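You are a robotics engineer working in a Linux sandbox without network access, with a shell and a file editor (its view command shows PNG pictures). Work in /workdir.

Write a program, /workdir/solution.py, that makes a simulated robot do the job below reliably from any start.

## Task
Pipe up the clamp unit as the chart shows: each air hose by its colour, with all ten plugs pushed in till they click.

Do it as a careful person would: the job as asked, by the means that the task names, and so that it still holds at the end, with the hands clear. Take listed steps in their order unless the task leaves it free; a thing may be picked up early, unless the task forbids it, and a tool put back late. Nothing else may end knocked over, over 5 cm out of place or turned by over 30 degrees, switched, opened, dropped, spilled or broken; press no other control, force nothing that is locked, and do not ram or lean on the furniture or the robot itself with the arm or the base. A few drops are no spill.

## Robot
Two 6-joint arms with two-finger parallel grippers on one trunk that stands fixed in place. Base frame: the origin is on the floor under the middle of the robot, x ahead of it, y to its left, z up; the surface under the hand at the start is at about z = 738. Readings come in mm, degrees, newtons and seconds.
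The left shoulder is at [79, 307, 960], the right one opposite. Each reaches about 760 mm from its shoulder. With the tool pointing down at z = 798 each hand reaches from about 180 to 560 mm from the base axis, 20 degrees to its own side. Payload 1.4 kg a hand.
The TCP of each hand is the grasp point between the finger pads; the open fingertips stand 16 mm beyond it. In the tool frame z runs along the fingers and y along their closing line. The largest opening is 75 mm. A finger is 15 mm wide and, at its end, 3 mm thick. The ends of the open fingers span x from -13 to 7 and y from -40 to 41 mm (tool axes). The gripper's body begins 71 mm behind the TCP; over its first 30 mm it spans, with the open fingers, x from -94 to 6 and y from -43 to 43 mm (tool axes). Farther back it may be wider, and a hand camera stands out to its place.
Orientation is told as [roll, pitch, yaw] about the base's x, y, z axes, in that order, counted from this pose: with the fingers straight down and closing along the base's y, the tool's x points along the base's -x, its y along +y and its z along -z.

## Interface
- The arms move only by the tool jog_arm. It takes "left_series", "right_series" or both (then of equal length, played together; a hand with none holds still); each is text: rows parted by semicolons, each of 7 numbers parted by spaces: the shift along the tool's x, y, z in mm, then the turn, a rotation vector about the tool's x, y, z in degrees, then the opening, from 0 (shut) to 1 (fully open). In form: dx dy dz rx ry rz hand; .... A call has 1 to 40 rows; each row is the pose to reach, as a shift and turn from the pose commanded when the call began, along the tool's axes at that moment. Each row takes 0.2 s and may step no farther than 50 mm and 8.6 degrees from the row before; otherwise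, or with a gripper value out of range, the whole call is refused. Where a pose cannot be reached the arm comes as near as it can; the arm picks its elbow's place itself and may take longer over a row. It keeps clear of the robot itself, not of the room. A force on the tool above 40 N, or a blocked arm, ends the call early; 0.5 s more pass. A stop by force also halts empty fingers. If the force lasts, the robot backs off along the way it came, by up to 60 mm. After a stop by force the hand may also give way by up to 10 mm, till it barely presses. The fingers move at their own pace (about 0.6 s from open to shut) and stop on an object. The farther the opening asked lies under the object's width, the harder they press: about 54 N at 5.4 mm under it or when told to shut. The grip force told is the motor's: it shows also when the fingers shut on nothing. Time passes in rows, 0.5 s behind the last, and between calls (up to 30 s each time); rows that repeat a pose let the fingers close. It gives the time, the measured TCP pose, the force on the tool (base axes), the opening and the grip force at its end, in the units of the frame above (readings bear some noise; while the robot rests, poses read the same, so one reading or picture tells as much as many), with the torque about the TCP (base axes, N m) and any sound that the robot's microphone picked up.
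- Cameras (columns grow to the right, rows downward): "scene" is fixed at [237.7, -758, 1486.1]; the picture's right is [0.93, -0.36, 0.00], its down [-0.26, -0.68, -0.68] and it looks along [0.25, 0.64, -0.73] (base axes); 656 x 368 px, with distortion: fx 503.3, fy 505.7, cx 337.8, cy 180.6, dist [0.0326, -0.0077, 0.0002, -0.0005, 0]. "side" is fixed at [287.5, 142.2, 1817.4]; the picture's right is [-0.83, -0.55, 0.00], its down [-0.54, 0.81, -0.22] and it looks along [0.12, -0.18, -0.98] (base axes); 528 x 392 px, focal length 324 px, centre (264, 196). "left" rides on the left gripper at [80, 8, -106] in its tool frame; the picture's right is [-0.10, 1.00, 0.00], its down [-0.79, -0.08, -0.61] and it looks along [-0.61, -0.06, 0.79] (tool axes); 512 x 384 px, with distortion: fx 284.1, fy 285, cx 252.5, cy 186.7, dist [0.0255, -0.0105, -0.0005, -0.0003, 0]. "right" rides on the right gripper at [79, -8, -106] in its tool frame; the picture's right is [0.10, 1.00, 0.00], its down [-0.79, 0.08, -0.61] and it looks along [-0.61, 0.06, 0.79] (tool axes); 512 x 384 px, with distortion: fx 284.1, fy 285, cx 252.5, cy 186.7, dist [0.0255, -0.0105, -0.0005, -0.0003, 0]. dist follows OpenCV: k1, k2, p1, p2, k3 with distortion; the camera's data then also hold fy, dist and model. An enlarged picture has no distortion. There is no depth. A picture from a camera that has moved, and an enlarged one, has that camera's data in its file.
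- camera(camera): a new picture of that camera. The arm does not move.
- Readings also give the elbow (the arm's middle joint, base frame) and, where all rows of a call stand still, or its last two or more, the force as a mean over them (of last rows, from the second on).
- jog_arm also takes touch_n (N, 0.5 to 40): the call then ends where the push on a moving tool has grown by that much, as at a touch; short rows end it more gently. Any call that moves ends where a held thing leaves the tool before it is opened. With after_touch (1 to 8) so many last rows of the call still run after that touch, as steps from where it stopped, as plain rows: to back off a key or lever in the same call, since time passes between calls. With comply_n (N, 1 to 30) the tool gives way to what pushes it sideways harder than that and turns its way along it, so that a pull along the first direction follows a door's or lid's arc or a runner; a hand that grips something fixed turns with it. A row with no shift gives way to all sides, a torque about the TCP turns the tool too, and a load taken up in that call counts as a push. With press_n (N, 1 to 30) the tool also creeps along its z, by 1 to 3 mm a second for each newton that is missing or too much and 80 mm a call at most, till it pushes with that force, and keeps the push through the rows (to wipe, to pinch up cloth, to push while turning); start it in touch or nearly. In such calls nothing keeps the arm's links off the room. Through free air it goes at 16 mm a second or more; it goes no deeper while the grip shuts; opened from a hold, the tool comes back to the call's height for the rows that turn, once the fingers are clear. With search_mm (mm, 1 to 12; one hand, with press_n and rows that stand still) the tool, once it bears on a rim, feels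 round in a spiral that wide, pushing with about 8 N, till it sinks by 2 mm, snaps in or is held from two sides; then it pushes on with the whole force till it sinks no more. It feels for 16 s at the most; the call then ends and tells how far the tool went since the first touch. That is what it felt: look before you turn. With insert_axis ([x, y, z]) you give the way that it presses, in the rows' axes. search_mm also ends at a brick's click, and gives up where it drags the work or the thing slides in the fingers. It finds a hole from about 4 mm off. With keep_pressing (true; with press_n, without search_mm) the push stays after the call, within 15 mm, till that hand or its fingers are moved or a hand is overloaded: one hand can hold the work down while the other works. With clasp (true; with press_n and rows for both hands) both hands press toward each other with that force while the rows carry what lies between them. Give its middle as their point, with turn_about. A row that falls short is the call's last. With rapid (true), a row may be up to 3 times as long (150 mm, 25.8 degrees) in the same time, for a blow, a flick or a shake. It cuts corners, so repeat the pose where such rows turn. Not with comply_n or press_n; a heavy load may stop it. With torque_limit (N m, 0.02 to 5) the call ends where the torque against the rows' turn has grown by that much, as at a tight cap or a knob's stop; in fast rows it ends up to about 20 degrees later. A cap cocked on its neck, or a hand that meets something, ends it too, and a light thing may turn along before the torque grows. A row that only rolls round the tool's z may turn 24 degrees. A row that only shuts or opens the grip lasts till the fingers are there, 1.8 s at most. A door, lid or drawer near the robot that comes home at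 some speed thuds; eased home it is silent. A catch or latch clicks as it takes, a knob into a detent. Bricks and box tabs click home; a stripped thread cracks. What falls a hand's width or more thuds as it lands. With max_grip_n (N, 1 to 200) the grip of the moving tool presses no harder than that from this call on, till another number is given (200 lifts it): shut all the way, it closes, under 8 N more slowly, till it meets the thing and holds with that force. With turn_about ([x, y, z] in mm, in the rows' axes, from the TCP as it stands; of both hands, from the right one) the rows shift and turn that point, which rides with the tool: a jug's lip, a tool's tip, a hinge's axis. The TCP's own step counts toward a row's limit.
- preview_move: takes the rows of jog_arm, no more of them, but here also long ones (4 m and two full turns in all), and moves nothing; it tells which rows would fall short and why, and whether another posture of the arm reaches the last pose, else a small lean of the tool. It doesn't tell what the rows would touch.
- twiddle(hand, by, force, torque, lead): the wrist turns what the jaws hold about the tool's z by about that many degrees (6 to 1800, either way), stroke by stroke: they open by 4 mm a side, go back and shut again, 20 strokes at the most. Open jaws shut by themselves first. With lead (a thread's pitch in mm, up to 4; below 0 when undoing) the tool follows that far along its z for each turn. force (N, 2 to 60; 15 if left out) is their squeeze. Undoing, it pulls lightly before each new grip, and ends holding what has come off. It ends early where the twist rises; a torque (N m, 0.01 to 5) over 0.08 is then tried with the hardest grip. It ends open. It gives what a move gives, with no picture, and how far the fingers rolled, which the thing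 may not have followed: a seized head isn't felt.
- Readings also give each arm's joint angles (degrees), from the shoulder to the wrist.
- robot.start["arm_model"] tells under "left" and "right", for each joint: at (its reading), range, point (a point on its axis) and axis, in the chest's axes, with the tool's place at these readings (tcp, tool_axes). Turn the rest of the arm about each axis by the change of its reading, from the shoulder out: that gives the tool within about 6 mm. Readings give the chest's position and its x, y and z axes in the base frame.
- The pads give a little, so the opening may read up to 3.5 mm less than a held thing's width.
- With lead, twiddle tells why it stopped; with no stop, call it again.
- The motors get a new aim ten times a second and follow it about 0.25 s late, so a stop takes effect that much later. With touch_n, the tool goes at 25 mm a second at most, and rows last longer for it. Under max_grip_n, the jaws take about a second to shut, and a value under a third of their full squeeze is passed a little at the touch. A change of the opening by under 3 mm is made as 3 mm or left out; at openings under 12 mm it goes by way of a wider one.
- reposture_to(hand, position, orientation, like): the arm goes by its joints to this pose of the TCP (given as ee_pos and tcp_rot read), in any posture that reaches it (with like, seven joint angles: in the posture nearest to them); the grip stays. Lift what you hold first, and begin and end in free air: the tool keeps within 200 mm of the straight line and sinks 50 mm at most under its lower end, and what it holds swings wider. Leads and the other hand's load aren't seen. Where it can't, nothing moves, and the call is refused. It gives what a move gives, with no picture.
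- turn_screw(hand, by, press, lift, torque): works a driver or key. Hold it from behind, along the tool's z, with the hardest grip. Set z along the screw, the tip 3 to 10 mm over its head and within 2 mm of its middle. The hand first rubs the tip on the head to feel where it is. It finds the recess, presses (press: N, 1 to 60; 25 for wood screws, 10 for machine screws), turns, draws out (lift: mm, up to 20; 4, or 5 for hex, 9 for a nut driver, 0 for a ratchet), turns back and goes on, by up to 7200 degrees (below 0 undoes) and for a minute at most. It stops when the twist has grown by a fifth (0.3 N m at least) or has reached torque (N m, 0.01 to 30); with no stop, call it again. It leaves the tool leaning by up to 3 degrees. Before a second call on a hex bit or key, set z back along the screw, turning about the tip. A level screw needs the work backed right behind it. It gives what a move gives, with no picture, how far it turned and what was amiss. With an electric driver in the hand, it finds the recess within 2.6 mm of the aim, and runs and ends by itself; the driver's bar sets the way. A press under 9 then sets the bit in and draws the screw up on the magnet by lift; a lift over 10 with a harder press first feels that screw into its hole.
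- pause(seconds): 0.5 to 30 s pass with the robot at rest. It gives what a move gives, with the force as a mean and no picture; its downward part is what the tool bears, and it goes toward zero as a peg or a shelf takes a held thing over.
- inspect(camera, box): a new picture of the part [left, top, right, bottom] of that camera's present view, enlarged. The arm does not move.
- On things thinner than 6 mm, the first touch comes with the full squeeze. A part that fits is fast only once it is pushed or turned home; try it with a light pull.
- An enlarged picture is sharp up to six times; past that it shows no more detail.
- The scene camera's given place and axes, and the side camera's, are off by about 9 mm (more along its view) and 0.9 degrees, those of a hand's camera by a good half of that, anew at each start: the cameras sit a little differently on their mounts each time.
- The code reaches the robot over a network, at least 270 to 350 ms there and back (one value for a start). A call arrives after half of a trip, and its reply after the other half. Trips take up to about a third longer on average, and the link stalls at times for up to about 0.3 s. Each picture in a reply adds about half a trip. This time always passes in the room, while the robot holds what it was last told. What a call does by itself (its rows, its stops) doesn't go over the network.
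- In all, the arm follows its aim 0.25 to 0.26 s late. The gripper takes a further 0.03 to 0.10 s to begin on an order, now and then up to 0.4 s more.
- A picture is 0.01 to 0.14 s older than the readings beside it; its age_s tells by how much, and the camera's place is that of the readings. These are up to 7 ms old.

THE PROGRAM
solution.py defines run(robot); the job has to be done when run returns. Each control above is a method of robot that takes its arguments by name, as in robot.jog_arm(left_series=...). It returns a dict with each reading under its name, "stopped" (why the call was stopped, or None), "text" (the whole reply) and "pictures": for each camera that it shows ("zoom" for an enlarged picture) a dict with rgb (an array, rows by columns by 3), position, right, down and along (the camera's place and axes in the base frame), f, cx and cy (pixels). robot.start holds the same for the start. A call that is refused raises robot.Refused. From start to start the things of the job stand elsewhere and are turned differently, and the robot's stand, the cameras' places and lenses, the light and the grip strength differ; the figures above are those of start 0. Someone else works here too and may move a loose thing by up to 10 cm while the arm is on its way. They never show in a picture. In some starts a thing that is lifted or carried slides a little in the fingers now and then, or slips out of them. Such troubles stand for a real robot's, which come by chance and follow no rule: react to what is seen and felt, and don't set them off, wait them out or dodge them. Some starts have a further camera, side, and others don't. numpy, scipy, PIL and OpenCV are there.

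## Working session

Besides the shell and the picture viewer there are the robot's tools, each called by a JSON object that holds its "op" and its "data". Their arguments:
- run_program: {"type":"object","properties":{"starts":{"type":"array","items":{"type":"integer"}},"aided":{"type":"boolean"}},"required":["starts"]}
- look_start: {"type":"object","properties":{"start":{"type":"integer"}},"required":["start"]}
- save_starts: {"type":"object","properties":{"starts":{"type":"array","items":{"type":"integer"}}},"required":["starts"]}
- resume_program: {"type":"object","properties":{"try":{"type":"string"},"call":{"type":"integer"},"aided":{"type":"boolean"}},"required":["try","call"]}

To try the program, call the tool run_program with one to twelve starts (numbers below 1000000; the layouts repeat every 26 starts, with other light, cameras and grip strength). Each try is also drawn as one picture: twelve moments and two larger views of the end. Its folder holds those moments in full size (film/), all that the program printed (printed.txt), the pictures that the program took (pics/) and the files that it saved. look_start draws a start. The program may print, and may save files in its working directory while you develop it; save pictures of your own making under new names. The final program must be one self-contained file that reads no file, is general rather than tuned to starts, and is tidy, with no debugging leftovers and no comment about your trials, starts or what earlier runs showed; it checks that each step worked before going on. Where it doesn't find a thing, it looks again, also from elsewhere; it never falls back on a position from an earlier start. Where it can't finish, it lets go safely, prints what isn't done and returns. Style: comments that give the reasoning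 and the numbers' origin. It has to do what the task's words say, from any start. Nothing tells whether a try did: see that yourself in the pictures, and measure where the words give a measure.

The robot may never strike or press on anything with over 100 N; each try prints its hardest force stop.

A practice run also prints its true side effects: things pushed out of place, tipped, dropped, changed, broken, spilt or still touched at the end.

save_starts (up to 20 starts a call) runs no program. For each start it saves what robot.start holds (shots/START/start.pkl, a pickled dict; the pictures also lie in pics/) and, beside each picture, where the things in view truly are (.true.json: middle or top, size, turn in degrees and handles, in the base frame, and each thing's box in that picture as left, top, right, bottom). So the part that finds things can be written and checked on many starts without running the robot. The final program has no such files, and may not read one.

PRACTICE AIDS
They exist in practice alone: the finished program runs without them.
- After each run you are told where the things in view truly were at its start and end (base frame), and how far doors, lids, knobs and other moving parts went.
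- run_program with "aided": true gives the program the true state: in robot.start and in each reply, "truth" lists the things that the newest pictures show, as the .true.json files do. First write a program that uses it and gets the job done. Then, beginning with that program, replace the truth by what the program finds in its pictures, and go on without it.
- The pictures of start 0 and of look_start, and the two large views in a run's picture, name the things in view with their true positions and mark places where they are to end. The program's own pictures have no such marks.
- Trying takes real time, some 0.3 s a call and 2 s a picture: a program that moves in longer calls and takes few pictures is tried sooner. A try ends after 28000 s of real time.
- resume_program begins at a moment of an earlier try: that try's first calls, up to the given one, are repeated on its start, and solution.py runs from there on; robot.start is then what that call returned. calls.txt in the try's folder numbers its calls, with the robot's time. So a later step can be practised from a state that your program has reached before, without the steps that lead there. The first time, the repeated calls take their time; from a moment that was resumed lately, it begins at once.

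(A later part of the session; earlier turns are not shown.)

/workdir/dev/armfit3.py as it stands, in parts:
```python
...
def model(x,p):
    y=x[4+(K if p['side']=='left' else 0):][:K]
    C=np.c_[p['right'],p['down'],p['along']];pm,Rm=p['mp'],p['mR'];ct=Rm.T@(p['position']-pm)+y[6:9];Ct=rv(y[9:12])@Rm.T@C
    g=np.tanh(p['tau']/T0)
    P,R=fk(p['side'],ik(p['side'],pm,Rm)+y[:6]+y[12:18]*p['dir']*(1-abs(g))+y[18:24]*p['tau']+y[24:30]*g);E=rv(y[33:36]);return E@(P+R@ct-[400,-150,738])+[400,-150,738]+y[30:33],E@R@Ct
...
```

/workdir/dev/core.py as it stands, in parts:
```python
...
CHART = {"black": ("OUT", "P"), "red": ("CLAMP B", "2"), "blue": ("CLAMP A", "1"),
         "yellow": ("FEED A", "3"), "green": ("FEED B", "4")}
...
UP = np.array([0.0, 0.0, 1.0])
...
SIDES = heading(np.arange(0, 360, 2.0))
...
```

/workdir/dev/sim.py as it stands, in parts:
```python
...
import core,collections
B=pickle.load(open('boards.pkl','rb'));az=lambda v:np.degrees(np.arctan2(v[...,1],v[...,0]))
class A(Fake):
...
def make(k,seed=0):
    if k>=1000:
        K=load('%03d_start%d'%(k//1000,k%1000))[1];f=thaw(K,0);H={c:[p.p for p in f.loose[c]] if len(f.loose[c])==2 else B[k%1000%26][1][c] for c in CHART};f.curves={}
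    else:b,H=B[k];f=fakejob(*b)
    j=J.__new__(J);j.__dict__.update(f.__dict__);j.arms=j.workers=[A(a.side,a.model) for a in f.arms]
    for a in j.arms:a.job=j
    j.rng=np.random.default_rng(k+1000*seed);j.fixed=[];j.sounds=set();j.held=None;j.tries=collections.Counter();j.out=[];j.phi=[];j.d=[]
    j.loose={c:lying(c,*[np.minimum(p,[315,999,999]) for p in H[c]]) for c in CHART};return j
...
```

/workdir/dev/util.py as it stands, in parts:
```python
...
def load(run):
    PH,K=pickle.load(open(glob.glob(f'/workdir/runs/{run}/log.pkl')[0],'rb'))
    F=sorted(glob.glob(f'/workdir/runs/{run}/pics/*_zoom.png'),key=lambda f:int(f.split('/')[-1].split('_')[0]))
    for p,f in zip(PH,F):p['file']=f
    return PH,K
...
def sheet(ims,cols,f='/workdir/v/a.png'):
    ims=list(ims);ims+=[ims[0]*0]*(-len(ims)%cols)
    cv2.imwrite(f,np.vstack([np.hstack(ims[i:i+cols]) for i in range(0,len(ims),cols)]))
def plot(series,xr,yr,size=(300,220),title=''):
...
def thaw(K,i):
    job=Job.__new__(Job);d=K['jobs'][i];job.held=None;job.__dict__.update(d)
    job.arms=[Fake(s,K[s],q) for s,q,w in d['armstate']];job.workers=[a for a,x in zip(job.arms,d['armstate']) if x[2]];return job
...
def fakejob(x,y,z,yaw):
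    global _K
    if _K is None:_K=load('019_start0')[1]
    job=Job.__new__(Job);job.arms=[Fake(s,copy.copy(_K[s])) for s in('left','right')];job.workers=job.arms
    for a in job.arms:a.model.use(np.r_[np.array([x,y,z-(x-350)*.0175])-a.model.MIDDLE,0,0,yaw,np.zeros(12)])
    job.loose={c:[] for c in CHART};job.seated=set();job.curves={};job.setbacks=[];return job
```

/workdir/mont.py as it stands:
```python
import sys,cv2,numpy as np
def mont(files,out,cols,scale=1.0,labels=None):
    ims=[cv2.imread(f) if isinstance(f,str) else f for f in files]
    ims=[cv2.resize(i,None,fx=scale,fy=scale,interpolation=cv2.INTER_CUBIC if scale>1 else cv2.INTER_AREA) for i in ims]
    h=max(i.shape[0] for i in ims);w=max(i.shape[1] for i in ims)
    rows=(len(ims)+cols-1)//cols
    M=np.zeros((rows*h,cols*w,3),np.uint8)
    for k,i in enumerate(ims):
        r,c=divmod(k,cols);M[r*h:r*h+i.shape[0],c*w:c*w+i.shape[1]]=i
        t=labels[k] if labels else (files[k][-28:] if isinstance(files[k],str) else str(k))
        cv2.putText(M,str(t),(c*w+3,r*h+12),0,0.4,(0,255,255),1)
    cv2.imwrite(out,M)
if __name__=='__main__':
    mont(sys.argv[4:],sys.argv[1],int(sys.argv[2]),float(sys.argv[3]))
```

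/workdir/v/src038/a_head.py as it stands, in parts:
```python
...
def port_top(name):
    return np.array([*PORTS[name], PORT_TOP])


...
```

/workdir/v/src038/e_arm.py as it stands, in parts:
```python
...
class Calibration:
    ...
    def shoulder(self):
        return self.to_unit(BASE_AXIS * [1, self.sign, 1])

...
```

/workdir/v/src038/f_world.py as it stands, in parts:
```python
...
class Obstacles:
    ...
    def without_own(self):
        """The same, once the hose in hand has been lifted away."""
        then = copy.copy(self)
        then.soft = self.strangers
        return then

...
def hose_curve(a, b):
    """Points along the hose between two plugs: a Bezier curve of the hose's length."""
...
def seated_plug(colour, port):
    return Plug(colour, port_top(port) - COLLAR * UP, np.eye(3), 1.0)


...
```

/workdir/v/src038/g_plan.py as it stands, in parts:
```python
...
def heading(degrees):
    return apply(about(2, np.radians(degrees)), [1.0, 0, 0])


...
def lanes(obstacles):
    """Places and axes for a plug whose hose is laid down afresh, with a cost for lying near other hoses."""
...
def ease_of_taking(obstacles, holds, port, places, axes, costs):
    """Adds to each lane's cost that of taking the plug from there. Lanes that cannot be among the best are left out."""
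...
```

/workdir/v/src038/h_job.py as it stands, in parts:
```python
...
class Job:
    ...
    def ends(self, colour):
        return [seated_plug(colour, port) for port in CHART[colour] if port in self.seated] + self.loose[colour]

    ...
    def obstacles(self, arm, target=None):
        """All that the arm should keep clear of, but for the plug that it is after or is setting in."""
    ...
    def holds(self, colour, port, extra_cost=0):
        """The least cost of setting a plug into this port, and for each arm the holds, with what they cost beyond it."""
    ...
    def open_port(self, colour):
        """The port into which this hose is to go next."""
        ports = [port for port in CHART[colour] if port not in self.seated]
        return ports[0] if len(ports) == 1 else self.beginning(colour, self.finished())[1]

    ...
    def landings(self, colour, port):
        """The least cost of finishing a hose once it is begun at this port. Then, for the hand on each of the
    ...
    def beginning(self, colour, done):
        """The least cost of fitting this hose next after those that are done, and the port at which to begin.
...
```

```bash
cd /workdir/dev; cat > t_407.py <<'E'
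from util import *
import collections
PH,K=load('038_start407')
az=lambda v:np.degrees(np.arctan2(v[...,1],v[...,0]))
job=thaw(K,0)
for done in ([],['yellow'],['yellow','blue'],['yellow','blue','red'],['yellow','blue','red','black']):
    then=copy.copy(job);then.seated={p for c in done for p in CHART[c]};then.loose={c:[] for c in CHART};then.curves={c:hose_curve(*then.ends(c)) for c in done}
    least,H=then.holds('green','4');t=time.time()
    l,places,axes,cr,costs=then.lanes('green');k=costs.argmin()
    print(done,round(least),{a.side:[c.min().round() for h,c in hs] for a,hs in H.items()}.__repr__().replace('np.float64',''),places[k],az(axes[k]),costs[k],(costs<costs[k]+60).sum(),time.time()-t)
B=pickle.load(open('boards.pkl','rb'));print(sorted(B));print(B[0])
E
python3 t_407.py; ls ../shots | tr '\n' ' '; grep -l boards.pkl *.py; cat > t_s.py <<'E'
import re,glob
R=[]
for f in sorted(glob.glob('/workdir/runs/03[78]_*/trace.txt')):
    for l in open(f):
        if ' seat ' in l:
            x=eval(l[l.index('['):].replace('np.float64',''));b=max(x,key=lambda e:e[1]);R.append((f.split('/')[3],l.split()[0],l.split()[3],b))
print(len(R));[print(r) for r in R if r[3][1]<.5 or r[3][0][2]>2]
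E
python3 t_s.py
```

```text
[] 53 {'left': [(47.0), (45.0), (46.0), (48.0)], 'right': [(2.0), (0.0), (0.0), (2.0)]} [ 140.  -310.     7.8] 59.99999999999999 inf 0 0.80029296875
['yellow'] 53 {'left': [(204.0), (144.0), (97.0), (58.0)], 'right': [(2.0), (0.0), (0.0), (2.0)]} [ 140.  -310.     7.8] 59.99999999999999 inf 0 0.7703275680541992
['yellow', 'blue'] 53 {'left': [(204.0), (144.0), (97.0), (58.0)], 'right': [(2.0), (0.0), (0.0), (2.0)]} [ 140.  -310.     7.8] 59.99999999999999 inf 0 0.8422927856445312
['yellow', 'blue', 'red'] 53 {'left': [(204.0), (144.0), (97.0), (58.0)], 'right': [(2.0), (0.0), (0.0), (2.0)]} [ 140.  -310.     7.8] 59.99999999999999 inf 0 0.9004325866699219
['yellow', 'blue', 'red', 'black'] 53 {'left': [(259.0), (144.0), (97.0), (58.0)], 'right': [(2.0), (0.0), (0.0), (2.0)]} [ 140.  -310.     7.8] 59.99999999999999 inf 0 0.9688012599945068
[0, 1, 2, 3, 4, 5, 6, 7, 8, 9, 10, 11, 12, 13, 14, 15, 16, 17, 18, 19, 20, 21, 22, 23, 24, 25, 100, 101, 102, 103, 104, 105, 106, 107, 108, 109, 110, 111, 112, 113, 114, 115, 116, 117, 118, 119, 300, 301, 302, 303, 304, 305, 306, 307, 308, 309, 310, 311, 312, 313, 314, 315, 316, 317, 318, 319]
(array([ 406.4, -139.6,  738.2,   -2.6]), {'black': [array([151.9, 129.6,   7.8]), array([ 160. , -202.4,    7.8])], 'red': [array([215.8,   0.4,   7.8]), array([ 213. , -332.1,    7.8])], 'blue': [array([164.6, 224.3,   7.8]), array([ 190.7, -106.9,    7.8])], 'yellow': [array([233.1, 213.4,   7.8]), array([ 257.3, -117.8,    7.8])], 'green': [array([273.9, 197.2,   7.8]), array([ 305. , -133.7,    7.8])]})
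0 1 10 100 101 102 103 104 105 106 107 108 109 11 110 111 112 113 114 115 116 117 118 119 12 13 14 15 16 17 18 19 2 20 21 22 23 24 25 3 300 301 302 303 304 305 306 307 308 309 310 311 312 313 314 315 316 317 318 319 4 5 6 7 8 9 sim.py
t_407.py
t_boards.py
t_order.py
t_park.py
t_room.py
t_side.py
t_touch.py
250
('037_start102', '692', 'black', ([-0.4, -0.5, -0.2], 0.29))
('037_start102', '693', 'black', ([-0.6, -0.2, -2.4], 0.34))
('037_start102', '694', 'red', ([-0.2, -0.7, 0.4], 0.42))
('037_start102', '695', 'red', ([1.0, -1.3, 10.5], 0.25))
('037_start102', '696', 'blue', ([1.4, 0.1, 12.1], 0.29))
('037_start102', '697', 'blue', ([-0.2, -0.3, 0.7], 0.41))
('037_start102', '698', 'yellow', ([-0.0, 0.2, 0.3], 0.3))
('037_start102', '699', 'yellow', ([-0.2, 0.1, -0.8], 0.26))
('037_start102', '700', 'green', ([-0.3, -0.0, -0.4], 0.43))
('037_start102', '701', 'green', ([-0.1, -0.2, 1.8], 0.45))
('037_start200', '600', 'black', ([0.4, 0.2, 0.1], 0.47))
('037_start321', '656', 'green', ([0.2, -0.1, 2.2], 0.68))
('037_start322', '762', 'yellow', ([0.3, 0.2, -0.4], 0.49))
('037_start323', '238', 'yellow', ([-0.0, 0.1, 0.8], 0.39))
('037_start323', '343', 'yellow', ([-0.6, -1.2, 16.4], 0.36))
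('037_start323', '409', 'yellow', ([-0.1, 0.0, 1.1], 0.39))
('037_start323', '544', 'yellow', ([-0.4, -0.1, 0.9], 0.35))
('037_start323', '730', 'yellow', ([0.1, 0.2, 0.6], 0.38))
('037_start323', '800', 'yellow', ([-0.4, -0.0, 0.3], 0.37))
('037_start323', '961', 'yellow', ([-0.2, 0.1, 0.4], 0.37))
('038_start323', '703', 'black', ([-0.0, -0.0, -1.2], 0.34))
('038_start323', '704', 'black', ([0.0, -0.1, -0.2], 0.47))
('038_start323', '705', 'red', ([-0.5, -0.2, 0.4], 0.4))
('038_start323', '706', 'red', ([0.2, 0.2, 2.7], 0.28))
('038_start323', '707', 'blue', ([-1.0, -0.5, -0.7], 0.35))
('038_start323', '708', 'blue', ([-0.1, 0.7, 1.0], 0.42))
('038_start323', '709', 'yellow', ([0.4, -0.1, 5.2], 0.39))
('038_start323', '710', 'yellow', ([-0.4, -0.4, 5.1], 0.29))
('038_start323', '711', 'green', ([-0.1, 0.1, 0.1], 0.47))
('038_start323', '768', 'black', ([0.0, 0.1, -1.0], 0.37))
('038_start323', '769', 'black', ([-0.0, -0.2, -0.4], 0.46))
('038_start323', '770', 'red', ([-0.4, -0.3, 0.1], 0.41))
('038_start323', '771', 'red', ([0.2, 0.2, 2.4], 0.27))
('038_start323', '772', 'blue', ([-1.0, -0.5, -0.7], 0.33))
('038_start323', '773', 'blue', ([-0.1, 0.7, 1.1], 0.42))
('038_start323', '774', 'yellow', ([0.2, 0.2, -0.6], 0.39))
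('038_start323', '775', 'yellow', ([-0.6, -0.1, -0.7], 0.31))
('038_start323', '776', 'green', ([0.0, 0.1, -0.2], 0.47))
('038_start323', '834', 'black', ([0.0, 0.2, -0.6], 0.37))
('038_start323', '835', 'black', ([-0.0, -0.2, -0.2], 0.46))
('038_start323', '836', 'red', ([-0.4, -0.2, 0.5], 0.41))
('038_start323', '837', 'red', ([0.3, 0.2, 2.5], 0.27))
('038_start323', '838', 'blue', ([-1.0, -0.5, -0.7], 0.34))
('038_start323', '839', 'blue', ([-0.1, 0.7, 1.0], 0.42))
('038_start323', '840', 'yellow', ([0.1, 0.1, -0.6], 0.37))
('038_start323', '841', 'yellow', ([-0.1, 0.1, -0.7], 0.36))
('038_start323', '842', 'green', ([0.3, 0.1, 1.2], 0.49))
('038_start323', '919', 'black', ([0.0, 0.2, -0.6], 0.37))
('038_start323', '920', 'black', ([-0.0, -0.2, -0.2], 0.46))
('038_start323', '921', 'red', ([-0.5, -0.2, 0.4], 0.4))
('038_start323', '922', 'red', ([0.2, 0.2, 2.4], 0.28))
('038_start323', '923', 'blue', ([-0.9, -0.5, -0.7], 0.33))
('038_start323', '924', 'blue', ([-0.1, 0.7, 1.1], 0.42))
('038_start323', '925', 'yellow', ([0.2, 0.2, -0.5], 0.39))
('038_start323', '926', 'yellow', ([-0.1, 0.1, -0.7], 0.36))
('038_start323', '927', 'green', ([-0.1, 0.1, -0.7], 0.48))
('038_start323', '928', 'green', ([0.2, 0.1, 0.7], 0.48))
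('038_start401', '915', 'black', ([0.2, 0.1, -1.0], 0.44))
('038_start402', '670', 'yellow', ([0.1, 0.1, -1.0], 0.42))
('038_start403', '797', 'red', ([0.2, -0.1, 0.3], 0.45))
('038_start404', '728', 'black', ([-0.3, -0.2, -0.3], 0.48))
('038_start404', '729', 'black', ([-0.1, 0.1, 0.7], 0.48))
('038_start404', '730', 'red', ([-0.5, -0.3, 1.2], 0.44))
('038_start404', '731', 'red', ([-0.2, 0.1, 3.9], 0.27))
('038_start404', '732', 'blue', ([-0.2, -0.1, 1.3], 0.42))
('038_start404', '733', 'blue', ([-0.3, -0.0, 2.4], 0.39))
('038_start404', '734', 'yellow', ([0.5, 0.3, 1.1], 0.38))
('038_start404', '735', 'yellow', ([-0.4, -0.5, 5.5], 0.41))
('038_start404', '736', 'green', ([0.3, 0.2, -0.1], 0.45))
('038_start405', '673', 'black', ([-0.5, 0.1, -1.6], 0.49))
('038_start407', '834', 'black', ([2.7, -2.3, 7.5], 0.34))
```

```bash
cd /workdir/dev; cat > t_407.py <<'E'
from util import *
PH,K=load('038_start407')
az=lambda v:np.degrees(np.arctan2(v[...,1],v[...,0]))
job=thaw(K,0)
then=copy.copy(job);then.loose={c:[] for c in CHART};then.curves={}
for c in CHART:
    l,places,axes,cr,costs=then.lanes(c);k=costs.argmin()
    print(c,then.open_port(c),then.beginning(c,frozenset()),places[k],az(axes[k]),costs[k],(costs<costs[k]+60).sum())
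for port in ('4','FB'):
    later,extra,ways=then.landings('green',port);least,H=then.holds('green',port,extra);print(port,later,least,{a.side:[c.min().round() for h,c in hs] for a,hs in H.items()}.__repr__().replace('np.float64',''))
    t=copy.copy(then);t.seated={port};l,places,axes,cr,costs=t.lanes('green');print(l,[(round(a),round(min(c,999))) for a,c in zip(az(places-port_top(port)),costs)])
E
python3 t_407.py; cat t_323.py
```

```text
black P (np.float64(16.308983843211223), 'P') [140.  410.    7.8] -70.0 3.863219325721089 454
red 2 (np.float64(2.040242072330119), '2') [140.  410.    7.8] -70.0 3.863219325721089 454
blue 1 (np.float64(6.108037798775709), '1') [140.  410.    7.8] -70.0 3.863219325721089 454
yellow 3 (np.float64(126.25165667937003), '3') [140.  410.    7.8] -70.0 24.1688808076997 454
green FEED B (np.float64(421.99073561054945), 'FEED B') [ 140.  -310.     7.8] 59.99999999999999 inf 0
4 1042.4573202459585 52.64481647464512 {'left': [(47.0), (45.0), (46.0), (48.0)], 'right': [(2.0), (0.0), (0.0), (2.0)]}
18.34929039930157 [(-50, 999), (-45, 999), (-40, 999), (-35, 999), (-30, 999), (-25, 999), (-20, 999), (-15, 999), (-10, 999), (-5, 999), (0, 999), (5, 999), (10, 999), (15, 999), (20, 999), (25, 999), (30, 999), (35, 999), (40, 999), (45, 999), (50, 999)]
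from util import *
def table(job,c):
    p0,port=CHART[c][::-1];job.seated={p0};job.loose={x:[] for x in CHART};job.curves={};job.setbacks=[]
    least,H=job.holds(c,port);A=np.arange(-70,71,10.);print(c,'least %.0f'%least,A.astype(int))
    for tilt,off in((35,0),(47,0),(47,20),(47,-20),(60,0),(60,25),(60,-25)):
        t=np.radians(tilt);X=np.cos(t)*UP-np.sin(t)*heading(A+off);P=port_top(p0)*[1,1,0]+(185+tilt)*heading(A)+(25*np.cos(t)+3*np.sin(t))*UP;o=[]
        for a in job.arms:
            ob=job.obstacles(a,seated_plug(c,port)).without_own()
            o.append(' '.join('%3.0f'%x if x<999 else '  .' for x in [ease_of_taking(ob,H[a],port,P[k:k+1],X[k:k+1],np.zeros(1))[0] for k in range(len(A))]))
        print('%2d %+3d'%(tilt,off),' | '.join(o))
if __name__=='__main__':
  PH,K=load('037_start323');job=thaw(K,3);table(job,'yellow');table(job,'green')Traceback (most recent call last):
  File "/workdir/dev/t_407.py", line 10, in <module>
    later,extra,ways=then.landings('green',port);least,H=then.holds('green',port,extra);print(port,later,least,{a.side:[c.min().round() for h,c in hs] for a,hs in H.items()}.__repr__().replace('np.float64',''))
                     ~~~~~~~~~~~~~^^^^^^^^^^^^^^
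  File "/workdir/dev/core.py", line 1838, in landings
    ways = unit((places - port_top(port)) * [1, 1, 0])
                          ~~~~~~~~^^^^^^
  File "/workdir/dev/core.py", line 47, in port_top
    return np.array([*PORTS[name], PORT_TOP])
                      ~~~~~^^^^^^
KeyError: 'FB'
```

{"op": "save_starts", "data": {"starts": [500,501,502,503,504,505,506,507,508,509,510,511,512,513,514,515,516,517,518,519]}}

```text
shots/500: start.pkl, pics/000_scene.true.json, pics/000_right.true.json, pics/000_left.true.json, pics/000_side.true.json
shots/501: start.pkl, pics/000_scene.true.json, pics/000_right.true.json, pics/000_left.true.json, pics/000_side.true.json
shots/502: start.pkl, pics/000_scene.true.json, pics/000_right.true.json, pics/000_left.true.json, pics/000_side.true.json
shots/503: start.pkl, pics/000_scene.true.json, pics/000_right.true.json, pics/000_left.true.json, pics/000_side.true.json
shots/504: start.pkl, pics/000_scene.true.json, pics/000_right.true.json, pics/000_left.true.json, pics/000_side.true.json
shots/505: start.pkl, pics/000_scene.true.json, pics/000_right.true.json, pics/000_left.true.json, pics/000_side.true.json
shots/506: start.pkl, pics/000_scene.true.json, pics/000_right.true.json, pics/000_left.true.json, pics/000_side.true.json
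shots/507: start.pkl, pics/000_scene.true.json, pics/000_right.true.json, pics/000_left.true.json, pics/000_side.true.json
shots/508: start.pkl, pics/000_scene.true.json, pics/000_right.true.json, pics/000_left.true.json, pics/000_side.true.json
shots/509: start.pkl, pics/000_scene.true.json, pics/000_right.true.json, pics/000_left.true.json, pics/000_side.true.json
shots/510: start.pkl, pics/000_scene.true.json, pics/000_right.true.json, pics/000_left.true.json, pics/000_side.true.json
shots/511: start.pkl, pics/000_scene.true.json, pics/000_right.true.json, pics/000_left.true.json, pics/000_side.true.json
shots/512: start.pkl, pics/000_scene.true.json, pics/000_right.true.json, pics/000_left.true.json, pics/000_side.true.json
shots/513: start.pkl, pics/000_scene.true.json, pics/000_right.true.json, pics/000_left.true.json, pics/000_side.true.json
shots/514: start.pkl, pics/000_scene.true.json, pics/000_right.true.json, pics/000_left.true.json, pics/000_side.true.json
shots/515: start.pkl, pics/000_scene.true.json, pics/000_right.true.json, pics/000_left.true.json, pics/000_side.true.json
shots/516: start.pkl, pics/000_scene.true.json, pics/000_right.true.json, pics/000_left.true.json, pics/000_side.true.json
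shots/517: start.pkl, pics/000_scene.true.json, pics/000_right.true.json, pics/000_left.true.json, pics/000_side.true.json
shots/518: start.pkl, pics/000_scene.true.json, pics/000_right.true.json, pics/000_left.true.json, pics/000_side.true.json
shots/519: start.pkl, pics/000_scene.true.json, pics/000_right.true.json, pics/000_left.true.json, pics/000_side.true.json
```

```bash
cd /workdir/dev; cat t_boards.py
```

```text
from util import *
B={}
for k in [*range(26),*range(100,120),*range(300,320)]:
    st=pickle.load(open(f'/workdir/shots/{k}/start.pkl','rb'))
    T={}
    for f in glob.glob(f'/workdir/shots/{k}/pics/*.true.json'):
        t=json.load(open(f));t=t if isinstance(t,list) else t['things']
        for x in t:T[(x['name'],tuple(x['centre']))]=x
    t=list(T.values())
    table=np.median([x['centre'][2] for x in t if 'plug' in x['name']])-7.8
    res=[]
    for n in [n for n in ("scene","side") if n in st["pictures"]]:
        v=asview(st['pictures'][n]);u=find_unit(v,738)
        if u is not None:
            R=v.R@u.R.T;o=v.p-R@u.p;o=v.p+(o-v.p)*(table-v.p[2])/(o[2]-v.p[2])
            res.append([*o,np.degrees(np.arctan2(R[1,0],R[0,0]))])
    if not res:print("no unit",k);continue
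    b=np.mean(res,0);Rb=turn([0,0,b[3]])
    H={c:[(np.array(x['centre'])-b[:3])@Rb for x in t if x['name']==c+' hose plug'] for c in CHART}
    B[k]=(b,H)
    r={c:int(min(norm((Rb@p+b[:3])[:2]-[60,s*300]) for p in H[c] for s in(1,-1))) for c in H if H[c]}
pickle.dump(B,open('boards.pkl','wb'))
```

{"op": "save_starts", "data": {"starts": [520,521,522,523,524,525,526,527,528,529,530,531,532,533,534,535,536,537,538,539]}}

```text
shots/520: start.pkl, pics/000_scene.true.json, pics/000_right.true.json, pics/000_left.true.json, pics/000_side.true.json
shots/521: start.pkl, pics/000_scene.true.json, pics/000_right.true.json, pics/000_left.true.json, pics/000_side.true.json
shots/522: start.pkl, pics/000_scene.true.json, pics/000_right.true.json, pics/000_left.true.json, pics/000_side.true.json
shots/523: start.pkl, pics/000_scene.true.json, pics/000_right.true.json, pics/000_left.true.json, pics/000_side.true.json
shots/524: start.pkl, pics/000_scene.true.json, pics/000_right.true.json, pics/000_left.true.json, pics/000_side.true.json
shots/525: start.pkl, pics/000_scene.true.json, pics/000_right.true.json, pics/000_left.true.json, pics/000_side.true.json
shots/526: start.pkl, pics/000_scene.true.json, pics/000_right.true.json, pics/000_left.true.json, pics/000_side.true.json
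shots/527: start.pkl, pics/000_scene.true.json, pics/000_right.true.json, pics/000_left.true.json, pics/000_side.true.json
shots/528: start.pkl, pics/000_scene.true.json, pics/000_right.true.json, pics/000_left.true.json, pics/000_side.true.json
shots/529: start.pkl, pics/000_scene.true.json, pics/000_right.true.json, pics/000_left.true.json, pics/000_side.true.json
shots/530: start.pkl, pics/000_scene.true.json, pics/000_right.true.json, pics/000_left.true.json, pics/000_side.true.json
shots/531: start.pkl, pics/000_scene.true.json, pics/000_right.true.json, pics/000_left.true.json, pics/000_side.true.json
shots/532: start.pkl, pics/000_scene.true.json, pics/000_right.true.json, pics/000_left.true.json, pics/000_side.true.json
shots/533: start.pkl, pics/000_scene.true.json, pics/000_right.true.json, pics/000_left.true.json, pics/000_side.true.json
shots/534: start.pkl, pics/000_scene.true.json, pics/000_right.true.json, pics/000_left.true.json, pics/000_side.true.json
shots/535: start.pkl, pics/000_scene.true.json, pics/000_right.true.json, pics/000_left.true.json, pics/000_side.true.json
shots/536: start.pkl, pics/000_scene.true.json, pics/000_right.true.json, pics/000_left.true.json, pics/000_side.true.json
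shots/537: start.pkl, pics/000_scene.true.json, pics/000_right.true.json, pics/000_left.true.json, pics/000_side.true.json
shots/538: start.pkl, pics/000_scene.true.json, pics/000_right.true.json, pics/000_left.true.json, pics/000_side.true.json
shots/539: start.pkl, pics/000_scene.true.json, pics/000_right.true.json, pics/000_left.true.json, pics/000_side.true.json
```

{"op": "save_starts", "data": {"starts": [540,541,542,543,544,545,546,547,548,549,550,551,552,553,554,555,556,557,558,559]}}

```text
shots/540: start.pkl, pics/000_scene.true.json, pics/000_right.true.json, pics/000_left.true.json, pics/000_side.true.json
shots/541: start.pkl, pics/000_scene.true.json, pics/000_right.true.json, pics/000_left.true.json, pics/000_side.true.json
shots/542: start.pkl, pics/000_scene.true.json, pics/000_right.true.json, pics/000_left.true.json, pics/000_side.true.json
shots/543: start.pkl, pics/000_scene.true.json, pics/000_right.true.json, pics/000_left.true.json, pics/000_side.true.json
shots/544: start.pkl, pics/000_scene.true.json, pics/000_right.true.json, pics/000_left.true.json, pics/000_side.true.json
shots/545: start.pkl, pics/000_scene.true.json, pics/000_right.true.json, pics/000_left.true.json, pics/000_side.true.json
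shots/546: start.pkl, pics/000_scene.true.json, pics/000_right.true.json, pics/000_left.true.json, pics/000_side.true.json
shots/547: start.pkl, pics/000_scene.true.json, pics/000_right.true.json, pics/000_left.true.json, pics/000_side.true.json
shots/548: start.pkl, pics/000_scene.true.json, pics/000_right.true.json, pics/000_left.true.json, pics/000_side.true.json
shots/549: start.pkl, pics/000_scene.true.json, pics/000_right.true.json, pics/000_left.true.json, pics/000_side.true.json
shots/550: start.pkl, pics/000_scene.true.json, pics/000_right.true.json, pics/000_left.true.json, pics/000_side.true.json
shots/551: start.pkl, pics/000_scene.true.json, pics/000_right.true.json, pics/000_left.true.json, pics/000_side.true.json
shots/552: start.pkl, pics/000_scene.true.json, pics/000_right.true.json, pics/000_left.true.json, pics/000_side.true.json
shots/553: start.pkl, pics/000_scene.true.json, pics/000_right.true.json, pics/000_left.true.json, pics/000_side.true.json
shots/554: start.pkl, pics/000_scene.true.json, pics/000_right.true.json, pics/000_left.true.json, pics/000_side.true.json
shots/555: start.pkl, pics/000_scene.true.json, pics/000_right.true.json, pics/000_left.true.json, pics/000_side.true.json
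shots/556: start.pkl, pics/000_scene.true.json, pics/000_right.true.json, pics/000_left.true.json, pics/000_side.true.json
shots/557: start.pkl, pics/000_scene.true.json, pics/000_right.true.json, pics/000_left.true.json, pics/000_side.true.json
shots/558: start.pkl, pics/000_scene.true.json, pics/000_right.true.json, pics/000_left.true.json, pics/000_side.true.json
shots/559: start.pkl, pics/000_scene.true.json, pics/000_right.true.json, pics/000_left.true.json, pics/000_side.true.json
```

{"op": "save_starts", "data": {"starts": [560,561,562,563,564,565,566,567,568,569,570,571,572,573,574,575,576,577,578,579]}}

```text
shots/560: start.pkl, pics/000_scene.true.json, pics/000_right.true.json, pics/000_left.true.json, pics/000_side.true.json
shots/561: start.pkl, pics/000_scene.true.json, pics/000_right.true.json, pics/000_left.true.json, pics/000_side.true.json
shots/562: start.pkl, pics/000_scene.true.json, pics/000_right.true.json, pics/000_left.true.json, pics/000_side.true.json
shots/563: start.pkl, pics/000_scene.true.json, pics/000_right.true.json, pics/000_left.true.json, pics/000_side.true.json
shots/564: start.pkl, pics/000_scene.true.json, pics/000_right.true.json, pics/000_left.true.json, pics/000_side.true.json
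shots/565: start.pkl, pics/000_scene.true.json, pics/000_right.true.json, pics/000_left.true.json, pics/000_side.true.json
shots/566: start.pkl, pics/000_scene.true.json, pics/000_right.true.json, pics/000_left.true.json, pics/000_side.true.json
shots/567: start.pkl, pics/000_scene.true.json, pics/000_right.true.json, pics/000_left.true.json, pics/000_side.true.json
shots/568: start.pkl, pics/000_scene.true.json, pics/000_right.true.json, pics/000_left.true.json, pics/000_side.true.json
shots/569: start.pkl, pics/000_scene.true.json, pics/000_right.true.json, pics/000_left.true.json, pics/000_side.true.json
shots/570: start.pkl, pics/000_scene.true.json, pics/000_right.true.json, pics/000_left.true.json, pics/000_side.true.json
shots/571: start.pkl, pics/000_scene.true.json, pics/000_right.true.json, pics/000_left.true.json, pics/000_side.true.json
shots/572: start.pkl, pics/000_scene.true.json, pics/000_right.true.json, pics/000_left.true.json, pics/000_side.true.json
shots/573: start.pkl, pics/000_scene.true.json, pics/000_right.true.json, pics/000_left.true.json, pics/000_side.true.json
shots/574: start.pkl, pics/000_scene.true.json, pics/000_right.true.json, pics/000_left.true.json, pics/000_side.true.json
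shots/575: start.pkl, pics/000_scene.true.json, pics/000_right.true.json, pics/000_left.true.json, pics/000_side.true.json
shots/576: start.pkl, pics/000_scene.true.json, pics/000_right.true.json, pics/000_left.true.json, pics/000_side.true.json
shots/577: start.pkl, pics/000_scene.true.json, pics/000_right.true.json, pics/000_left.true.json, pics/000_side.true.json
shots/578: start.pkl, pics/000_scene.true.json, pics/000_right.true.json, pics/000_left.true.json, pics/000_side.true.json
shots/579: start.pkl, pics/000_scene.true.json, pics/000_right.true.json, pics/000_left.true.json, pics/000_side.true.json
```

{"op": "save_starts", "data": {"starts": [580,581,582,583,584,585,586,587,588,589,590,591,592,593,594,595,596,597,598,599]}}

```text
shots/580: start.pkl, pics/000_scene.true.json, pics/000_right.true.json, pics/000_left.true.json, pics/000_side.true.json
shots/581: start.pkl, pics/000_scene.true.json, pics/000_right.true.json, pics/000_left.true.json, pics/000_side.true.json
shots/582: start.pkl, pics/000_scene.true.json, pics/000_right.true.json, pics/000_left.true.json, pics/000_side.true.json
shots/583: start.pkl, pics/000_scene.true.json, pics/000_right.true.json, pics/000_left.true.json, pics/000_side.true.json
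shots/584: start.pkl, pics/000_scene.true.json, pics/000_right.true.json, pics/000_left.true.json, pics/000_side.true.json
shots/585: start.pkl, pics/000_scene.true.json, pics/000_right.true.json, pics/000_left.true.json, pics/000_side.true.json
shots/586: start.pkl, pics/000_scene.true.json, pics/000_right.true.json, pics/000_left.true.json, pics/000_side.true.json
shots/587: start.pkl, pics/000_scene.true.json, pics/000_right.true.json, pics/000_left.true.json, pics/000_side.true.json
shots/588: start.pkl, pics/000_scene.true.json, pics/000_right.true.json, pics/000_left.true.json, pics/000_side.true.json
shots/589: start.pkl, pics/000_scene.true.json, pics/000_right.true.json, pics/000_left.true.json, pics/000_side.true.json
shots/590: start.pkl, pics/000_scene.true.json, pics/000_right.true.json, pics/000_left.true.json, pics/000_side.true.json
shots/591: start.pkl, pics/000_scene.true.json, pics/000_right.true.json, pics/000_left.true.json, pics/000_side.true.json
shots/592: start.pkl, pics/000_scene.true.json, pics/000_right.true.json, pics/000_left.true.json, pics/000_side.true.json
shots/593: start.pkl, pics/000_scene.true.json, pics/000_right.true.json, pics/000_left.true.json, pics/000_side.true.json
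shots/594: start.pkl, pics/000_scene.true.json, pics/000_right.true.json, pics/000_left.true.json, pics/000_side.true.json
shots/595: start.pkl, pics/000_scene.true.json, pics/000_right.true.json, pics/000_left.true.json, pics/000_side.true.json
shots/596: start.pkl, pics/000_scene.true.json, pics/000_right.true.json, pics/000_left.true.json, pics/000_side.true.json
shots/597: start.pkl, pics/000_scene.true.json, pics/000_right.true.json, pics/000_left.true.json, pics/000_side.true.json
shots/598: start.pkl, pics/000_scene.true.json, pics/000_right.true.json, pics/000_left.true.json, pics/000_side.true.json
shots/599: start.pkl, pics/000_scene.true.json, pics/000_right.true.json, pics/000_left.true.json, pics/000_side.true.json
```

```bash
cd /workdir/dev; sed -i 's/\*range(300,320)\]/*range(300,320),*range(500,600)]/' t_boards.py; time python3 t_boards.py; cat > t_feas.py <<'E'
from sim import *
import multiprocessing as mp
def f(k):
    j=make(k) if k>=1000 else fakejob(*B[k][0]);j.loose={c:[] for c in CHART};j.curves={};o=[]
    for c in CHART:
        cost,port=j.beginning(c,frozenset());t=j.lanes(c)[4].min()
        o.append((cost,t,port!=CHART[c][1]))
    return k,o
if __name__=='__main__':
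    with mp.Pool(2) as p:R=dict(p.map(f,sorted(B)))
    pickle.dump(R,open('feas.pkl','wb'))
    for k,o in sorted(R.items(),key=lambda x:B[x[0]][0][3]):
        if max(a+b for a,b,c in o)>130:print(k,k%26,B[k][0].round(),' '.join('%s %.0f+%.0f%s'%(c[:3],a,b,'B'*x) for c,(a,b,x) in zip(CHART,o) if a+b>130))
    print(len(R))
E
export OMP_NUM_THREADS=1 OPENBLAS_NUM_THREADS=1; time python3 t_feas.py
```

```text
no unit 502
no unit 503
no unit 585
no unit 596
Still running in the background as job /tmp/bash_jobs.1000/6cb32aa37e01 (pid 13434).
real	1m51.139s
user	1m49.988s
sys	0m1.821s
```

```bash
cd /workdir/dev; python3 - <<'E'
from util import *
B=pickle.load(open('boards.pkl','rb'))
ims=[cv2.resize(cv2.imread(f'/workdir/shots/{k}/pics/000_scene.png'),(390,220)) for k in (502,503,585,596)]
A=np.array([B[k][0] for k in B]);K=np.array(list(B))
ims+=[plot([(A[:,3],A[:,0],(200,0,0),0),(A[K%26==8,3],A[K%26==8,0],(0,0,255),0)],(-70,70),(200,560),(390,220),'x vs yaw'),plot([(A[:,3],A[:,1],(200,0,0),0),(A[K%26==8,3],A[K%26==8,1],(0,0,255),0)],(-70,70),(-400,400),(390,220),'y vs yaw'),plot([(A[:,1],A[:,0],(200,0,0),0),(A[K%26==8,1],A[K%26==8,0],(0,0,255),0)],(-400,400),(200,560),(390,220),'x vs y')]
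sheet(ims,4)
E
sleep 200; cat /tmp/bash_jobs.1000/6cb32aa37e01/stdout
```

```text
no unit 502
no unit 503
no unit 585
no unit 596
308 22 [ 438. -246.  743.  -58.] blu 129+4
599 1 [ 448. -186.  743.  -40.] blu 190+4
534 14 [ 418. -221.  745.  -39.] blu 131+4
539 19 [ 412. -252.  750.  -36.] blu 127+4
512 18 [ 412. -284.  747.  -36.] blu 129+4
8 8 [ 232. -189.  741.  -11.] gre 123+18
112 8 [ 218. -182.  730.  -11.] gre 193+30
580 8 [ 217. -167.  735.  -11.] gre 218+14
554 8 [ 217. -163.  735.  -10.] gre 208+13
537 17 [498.  11. 747.  36.] yel 131+20 gre 428+infB
511 17 [489. -11. 747.  36.] yel 130+27 gre 407+infB
505 11 [ 482. -144.  743.   39.] yel 350+80B gre 372+80B
574 2 [483.   9. 744.  41.] gre 430+infB
162
```

View /workdir/v/a.png

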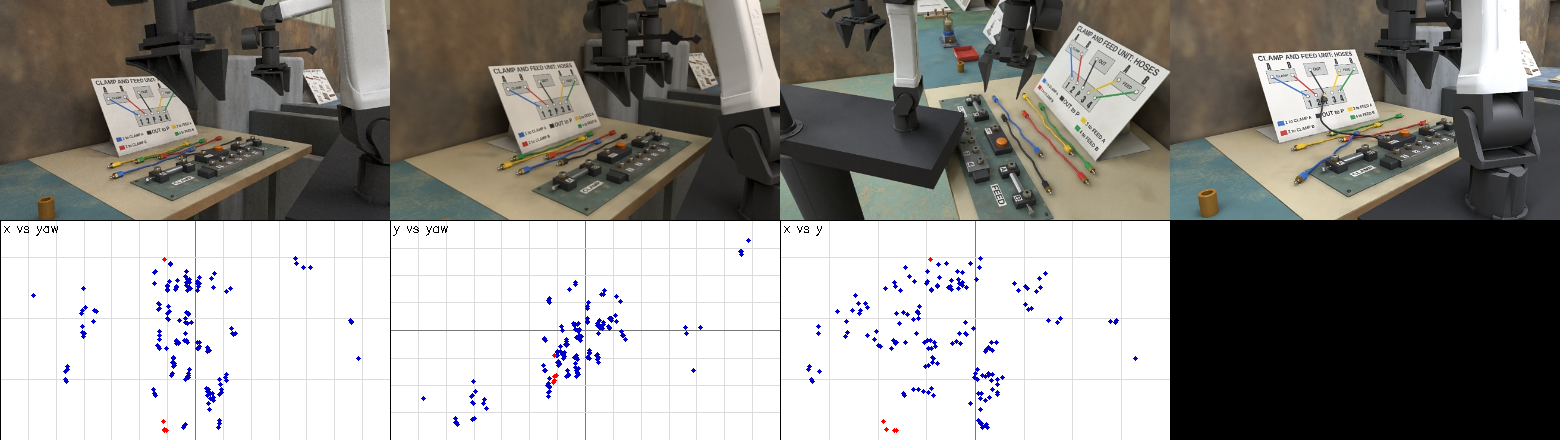

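```bash
cd /workdir/dev; cat > t_far.py <<'E'
from sim import *
def table(job,c,p0,port,A,shapes):
    job.seated={p0};job.loose={x:[] for x in CHART};job.curves={};job.setbacks=[]
    least,H=job.holds(c,port);print(c,p0,'->',port,'least %.0f'%least)
    for a in job.arms:
        print(a.side[0],'sides',[(int(az(SIDES[x.argmin()])),int(min(x.min(),999))) for h,x in H[a]])
    for a in job.arms:
      if min(x.min() for h,x in H[a])<900:
       print('   ',a.side[0],' ',' '.join('%4.0f'%x for x in A))
       for tilt,off in shapes:
        t=np.radians(tilt);X=np.cos(t)*UP-np.sin(t)*heading(A+off);P=port_top(p0)*[1,1,0]+(185+tilt)*heading(A)+(25*np.cos(t)+3*np.sin(t))*UP
        ob=job.obstacles(a,seated_plug(c,port)).without_own()
        print('%2d %+3d '%(tilt,off),' '.join('%4.0f'%x if x<999 else '   .' for x in [ease_of_taking(ob,H[a],port,P[k:k+1],X[k:k+1],np.zeros(1))[0] for k in range(len(A))]))
for k in map(int,sys.argv[1:]):
    j=make(k);print(k,[a.model.shoulder().round() for a in j.arms])
    table(j,'green','4','FEED B',np.arange(-150,61,10.),((30,0),(47,0),(47,20),(47,-20)))
    table(j,'green','FEED B','4',np.arange(-50,161,10.),((47,0),))
E
python3 t_far.py 38407 574 505 38320
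```

```text
38407 [array([-173.,  502.,  209.]), array([-526.,   20.,  209.])]
green 4 -> FEED B least 18
l sides [(0, 999), (0, 999), (0, 999), (0, 999)]
r sides [(148, 15), (144, 19), (-156, 8), (-152, 0)]
    r   -150 -140 -130 -120 -110 -100  -90  -80  -70  -60  -50  -40  -30  -20  -10    0   10   20   30   40   50   60
30  +0     0    0    0    0    0    0    0    0    .    .    .    .    .    .    .    .    .    .    .    .    .    .
47  +0     0    0    0    0    0    0    0    1  202    .    .    .    .    .    .    .    .    .    .    .    .    .
47 +20     0    0    0    0    0    0    1    2   10    .    .    .    .    .    .    .    .    .    .    .    .    .
47 -20     0    0    0    0    0    0    0    1    .    .    .    .    .    .    .    .    .    .    .    .    .    .
green FEED B -> 4 least 1
l sides [(158, 6), (160, 4), (162, 5), (164, 7)]
r sides [(94, 2), (94, 0), (104, 0), (108, 2)]
    l    -50  -40  -30  -20  -10    0   10   20   30   40   50   60   70   80   90  100  110  120  130  140  150  160
47  +0     .    .    .    .    .    .    .    .    .    .  141  106   91    .    .    .    .    .    .   91   90   89
    r    -50  -40  -30  -20  -10    0   10   20   30   40   50   60   70   80   90  100  110  120  130  140  150  160
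47  +0     .    .    .    .    .    .    .    .    .    .    .   36  112    .    .    .    .   37    0    0    0    0
574 [array([-128.,  500.,  211.]), array([-525.,   50.,  211.])]
green 4 -> FEED B least 26
l sides [(0, 999), (0, 999), (0, 999), (0, 999)]
r sides [(148, 12), (144, 17), (-162, 24), (-158, 0)]
    r   -150 -140 -130 -120 -110 -100  -90  -80  -70  -60  -50  -40  -30  -20  -10    0   10   20   30   40   50   60
30  +0     0    0    0    0    0    0    0    0    .    .    .    .    .    .    .    .    .    .    .    .    .    .
47  +0     0    0    0    0    0    0    1    2    .    .    .    .    .    .    .    .    .    .    .    .    .    .
47 +20     0    0    0    0    0    1    2    6   27    .    .    .    .    .    .    .    .    .    .    .    .    .
47 -20     0    0    0    0    0    0    0    1    .    .    .    .    .    .    .    .    .    .    .    .    .    .
green FEED B -> 4 least 1
l sides [(158, 4), (160, 2), (162, 3), (164, 5)]
r sides [(92, 2), (96, 0), (110, 0), (112, 3)]
    l    -50  -40  -30  -20  -10    0   10   20   30   40   50   60   70   80   90  100  110  120  130  140  150  160
47  +0     .    .    .    .    .    .    .    .    .  114   68   49   57    .    .    .    .    .  145   55   47   60
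    r    -50  -40  -30  -20  -10    0   10   20   30   40   50   60   70   80   90  100  110  120  130  140  150  160
47  +0     .    .    .    .    .    .    .    .    .    .    .   30  112    .    .    .    .   37    0    0    0    0
505 [array([-53., 613., 212.]), array([-430.,  146.,  212.])]
green 4 -> FEED B least 12
l sides [(0, 999), (0, 999), (0, 999), (0, 999)]
r sides [(150, 19), (92, 0), (96, 4), (-162, 4)]
    r   -150 -140 -130 -120 -110 -100  -90  -80  -70  -60  -50  -40  -30  -20  -10    0   10   20   30   40   50   60
30  +0     4    4    4    4    4    5    5    5    .    .    .    .    .    .    .    .  833  791  786  786  786  787
47  +0     4    4    4    4    4    5    5    6    .    .    .    .    .    .    .    .  812  788  787  786  786  866
47 +20     4    4    4    4    5    6    6  184    .    .    .    .    .    .  838  792  788  787  787  786  786  790
47 -20     4    4    4    4    4    5    5    5    .    .    .    .    .    .    .    .    .    .  788  788  793    .
green FEED B -> 4 least 1
l sides [(0, 999), (100, 63), (114, 58), (122, 57)]
r sides [(70, 2), (70, 0), (74, 0), (-160, 2)]
    l    -50  -40  -30  -20  -10    0   10   20   30   40   50   60   70   80   90  100  110  120  130  140  150  160
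47  +0     .    .    .    .    .    .    .    .    .    .    .    .    .    .    .    .    .    .    .    .    .    .
    r    -50  -40  -30  -20  -10    0   10   20   30   40   50   60   70   80   90  100  110  120  130  140  150  160
47  +0     .    .    .    .    .    .    .    .  267    9    2    1    1    .    .    .    .   37    0    0    0    0
38320 [array([-234.,  441.,  223.]), array([-122., -146.,  219.])]
green 4 -> FEED B least 3
l sides [(0, 999), (0, 999), (0, 999), (0, 999)]
r sides [(86, 0), (92, 0), (96, 1), (98, 10)]
    r   -150 -140 -130 -120 -110 -100  -90  -80  -70  -60  -50  -40  -30  -20  -10    0   10   20   30   40   50   60
30  +0     .    .    .    .    .    .  182  166  187    .   93   96   88   88   89   97   97   97  147    .    .    .
47  +0     .    .    .    .    .    .  185  166  166  186  130  123  123   94   93  137    .    .    .    .    .    .
47 +20     .    .    .    .    .    .    .    .    .    .    .    .    .    .    .    .    .    .    .    .    .    .
47 -20     .    .    .    .    .  186  132  120   93  132   92   90   89   89   91   89   89   91   91   91  105    .
green FEED B -> 4 least 37
l sides [(0, 999), (48, 151), (46, 0), (0, 999)]
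r sides [(0, 999), (0, 999), (0, 999), (0, 999)]
    l    -50  -40  -30  -20  -10    0   10   20   30   40   50   60   70   80   90  100  110  120  130  140  150  160
47  +0     .    .    .    .    .    .    .    .    .   38    4   12   21    .    .    .    .    .    .    .    .    .
```

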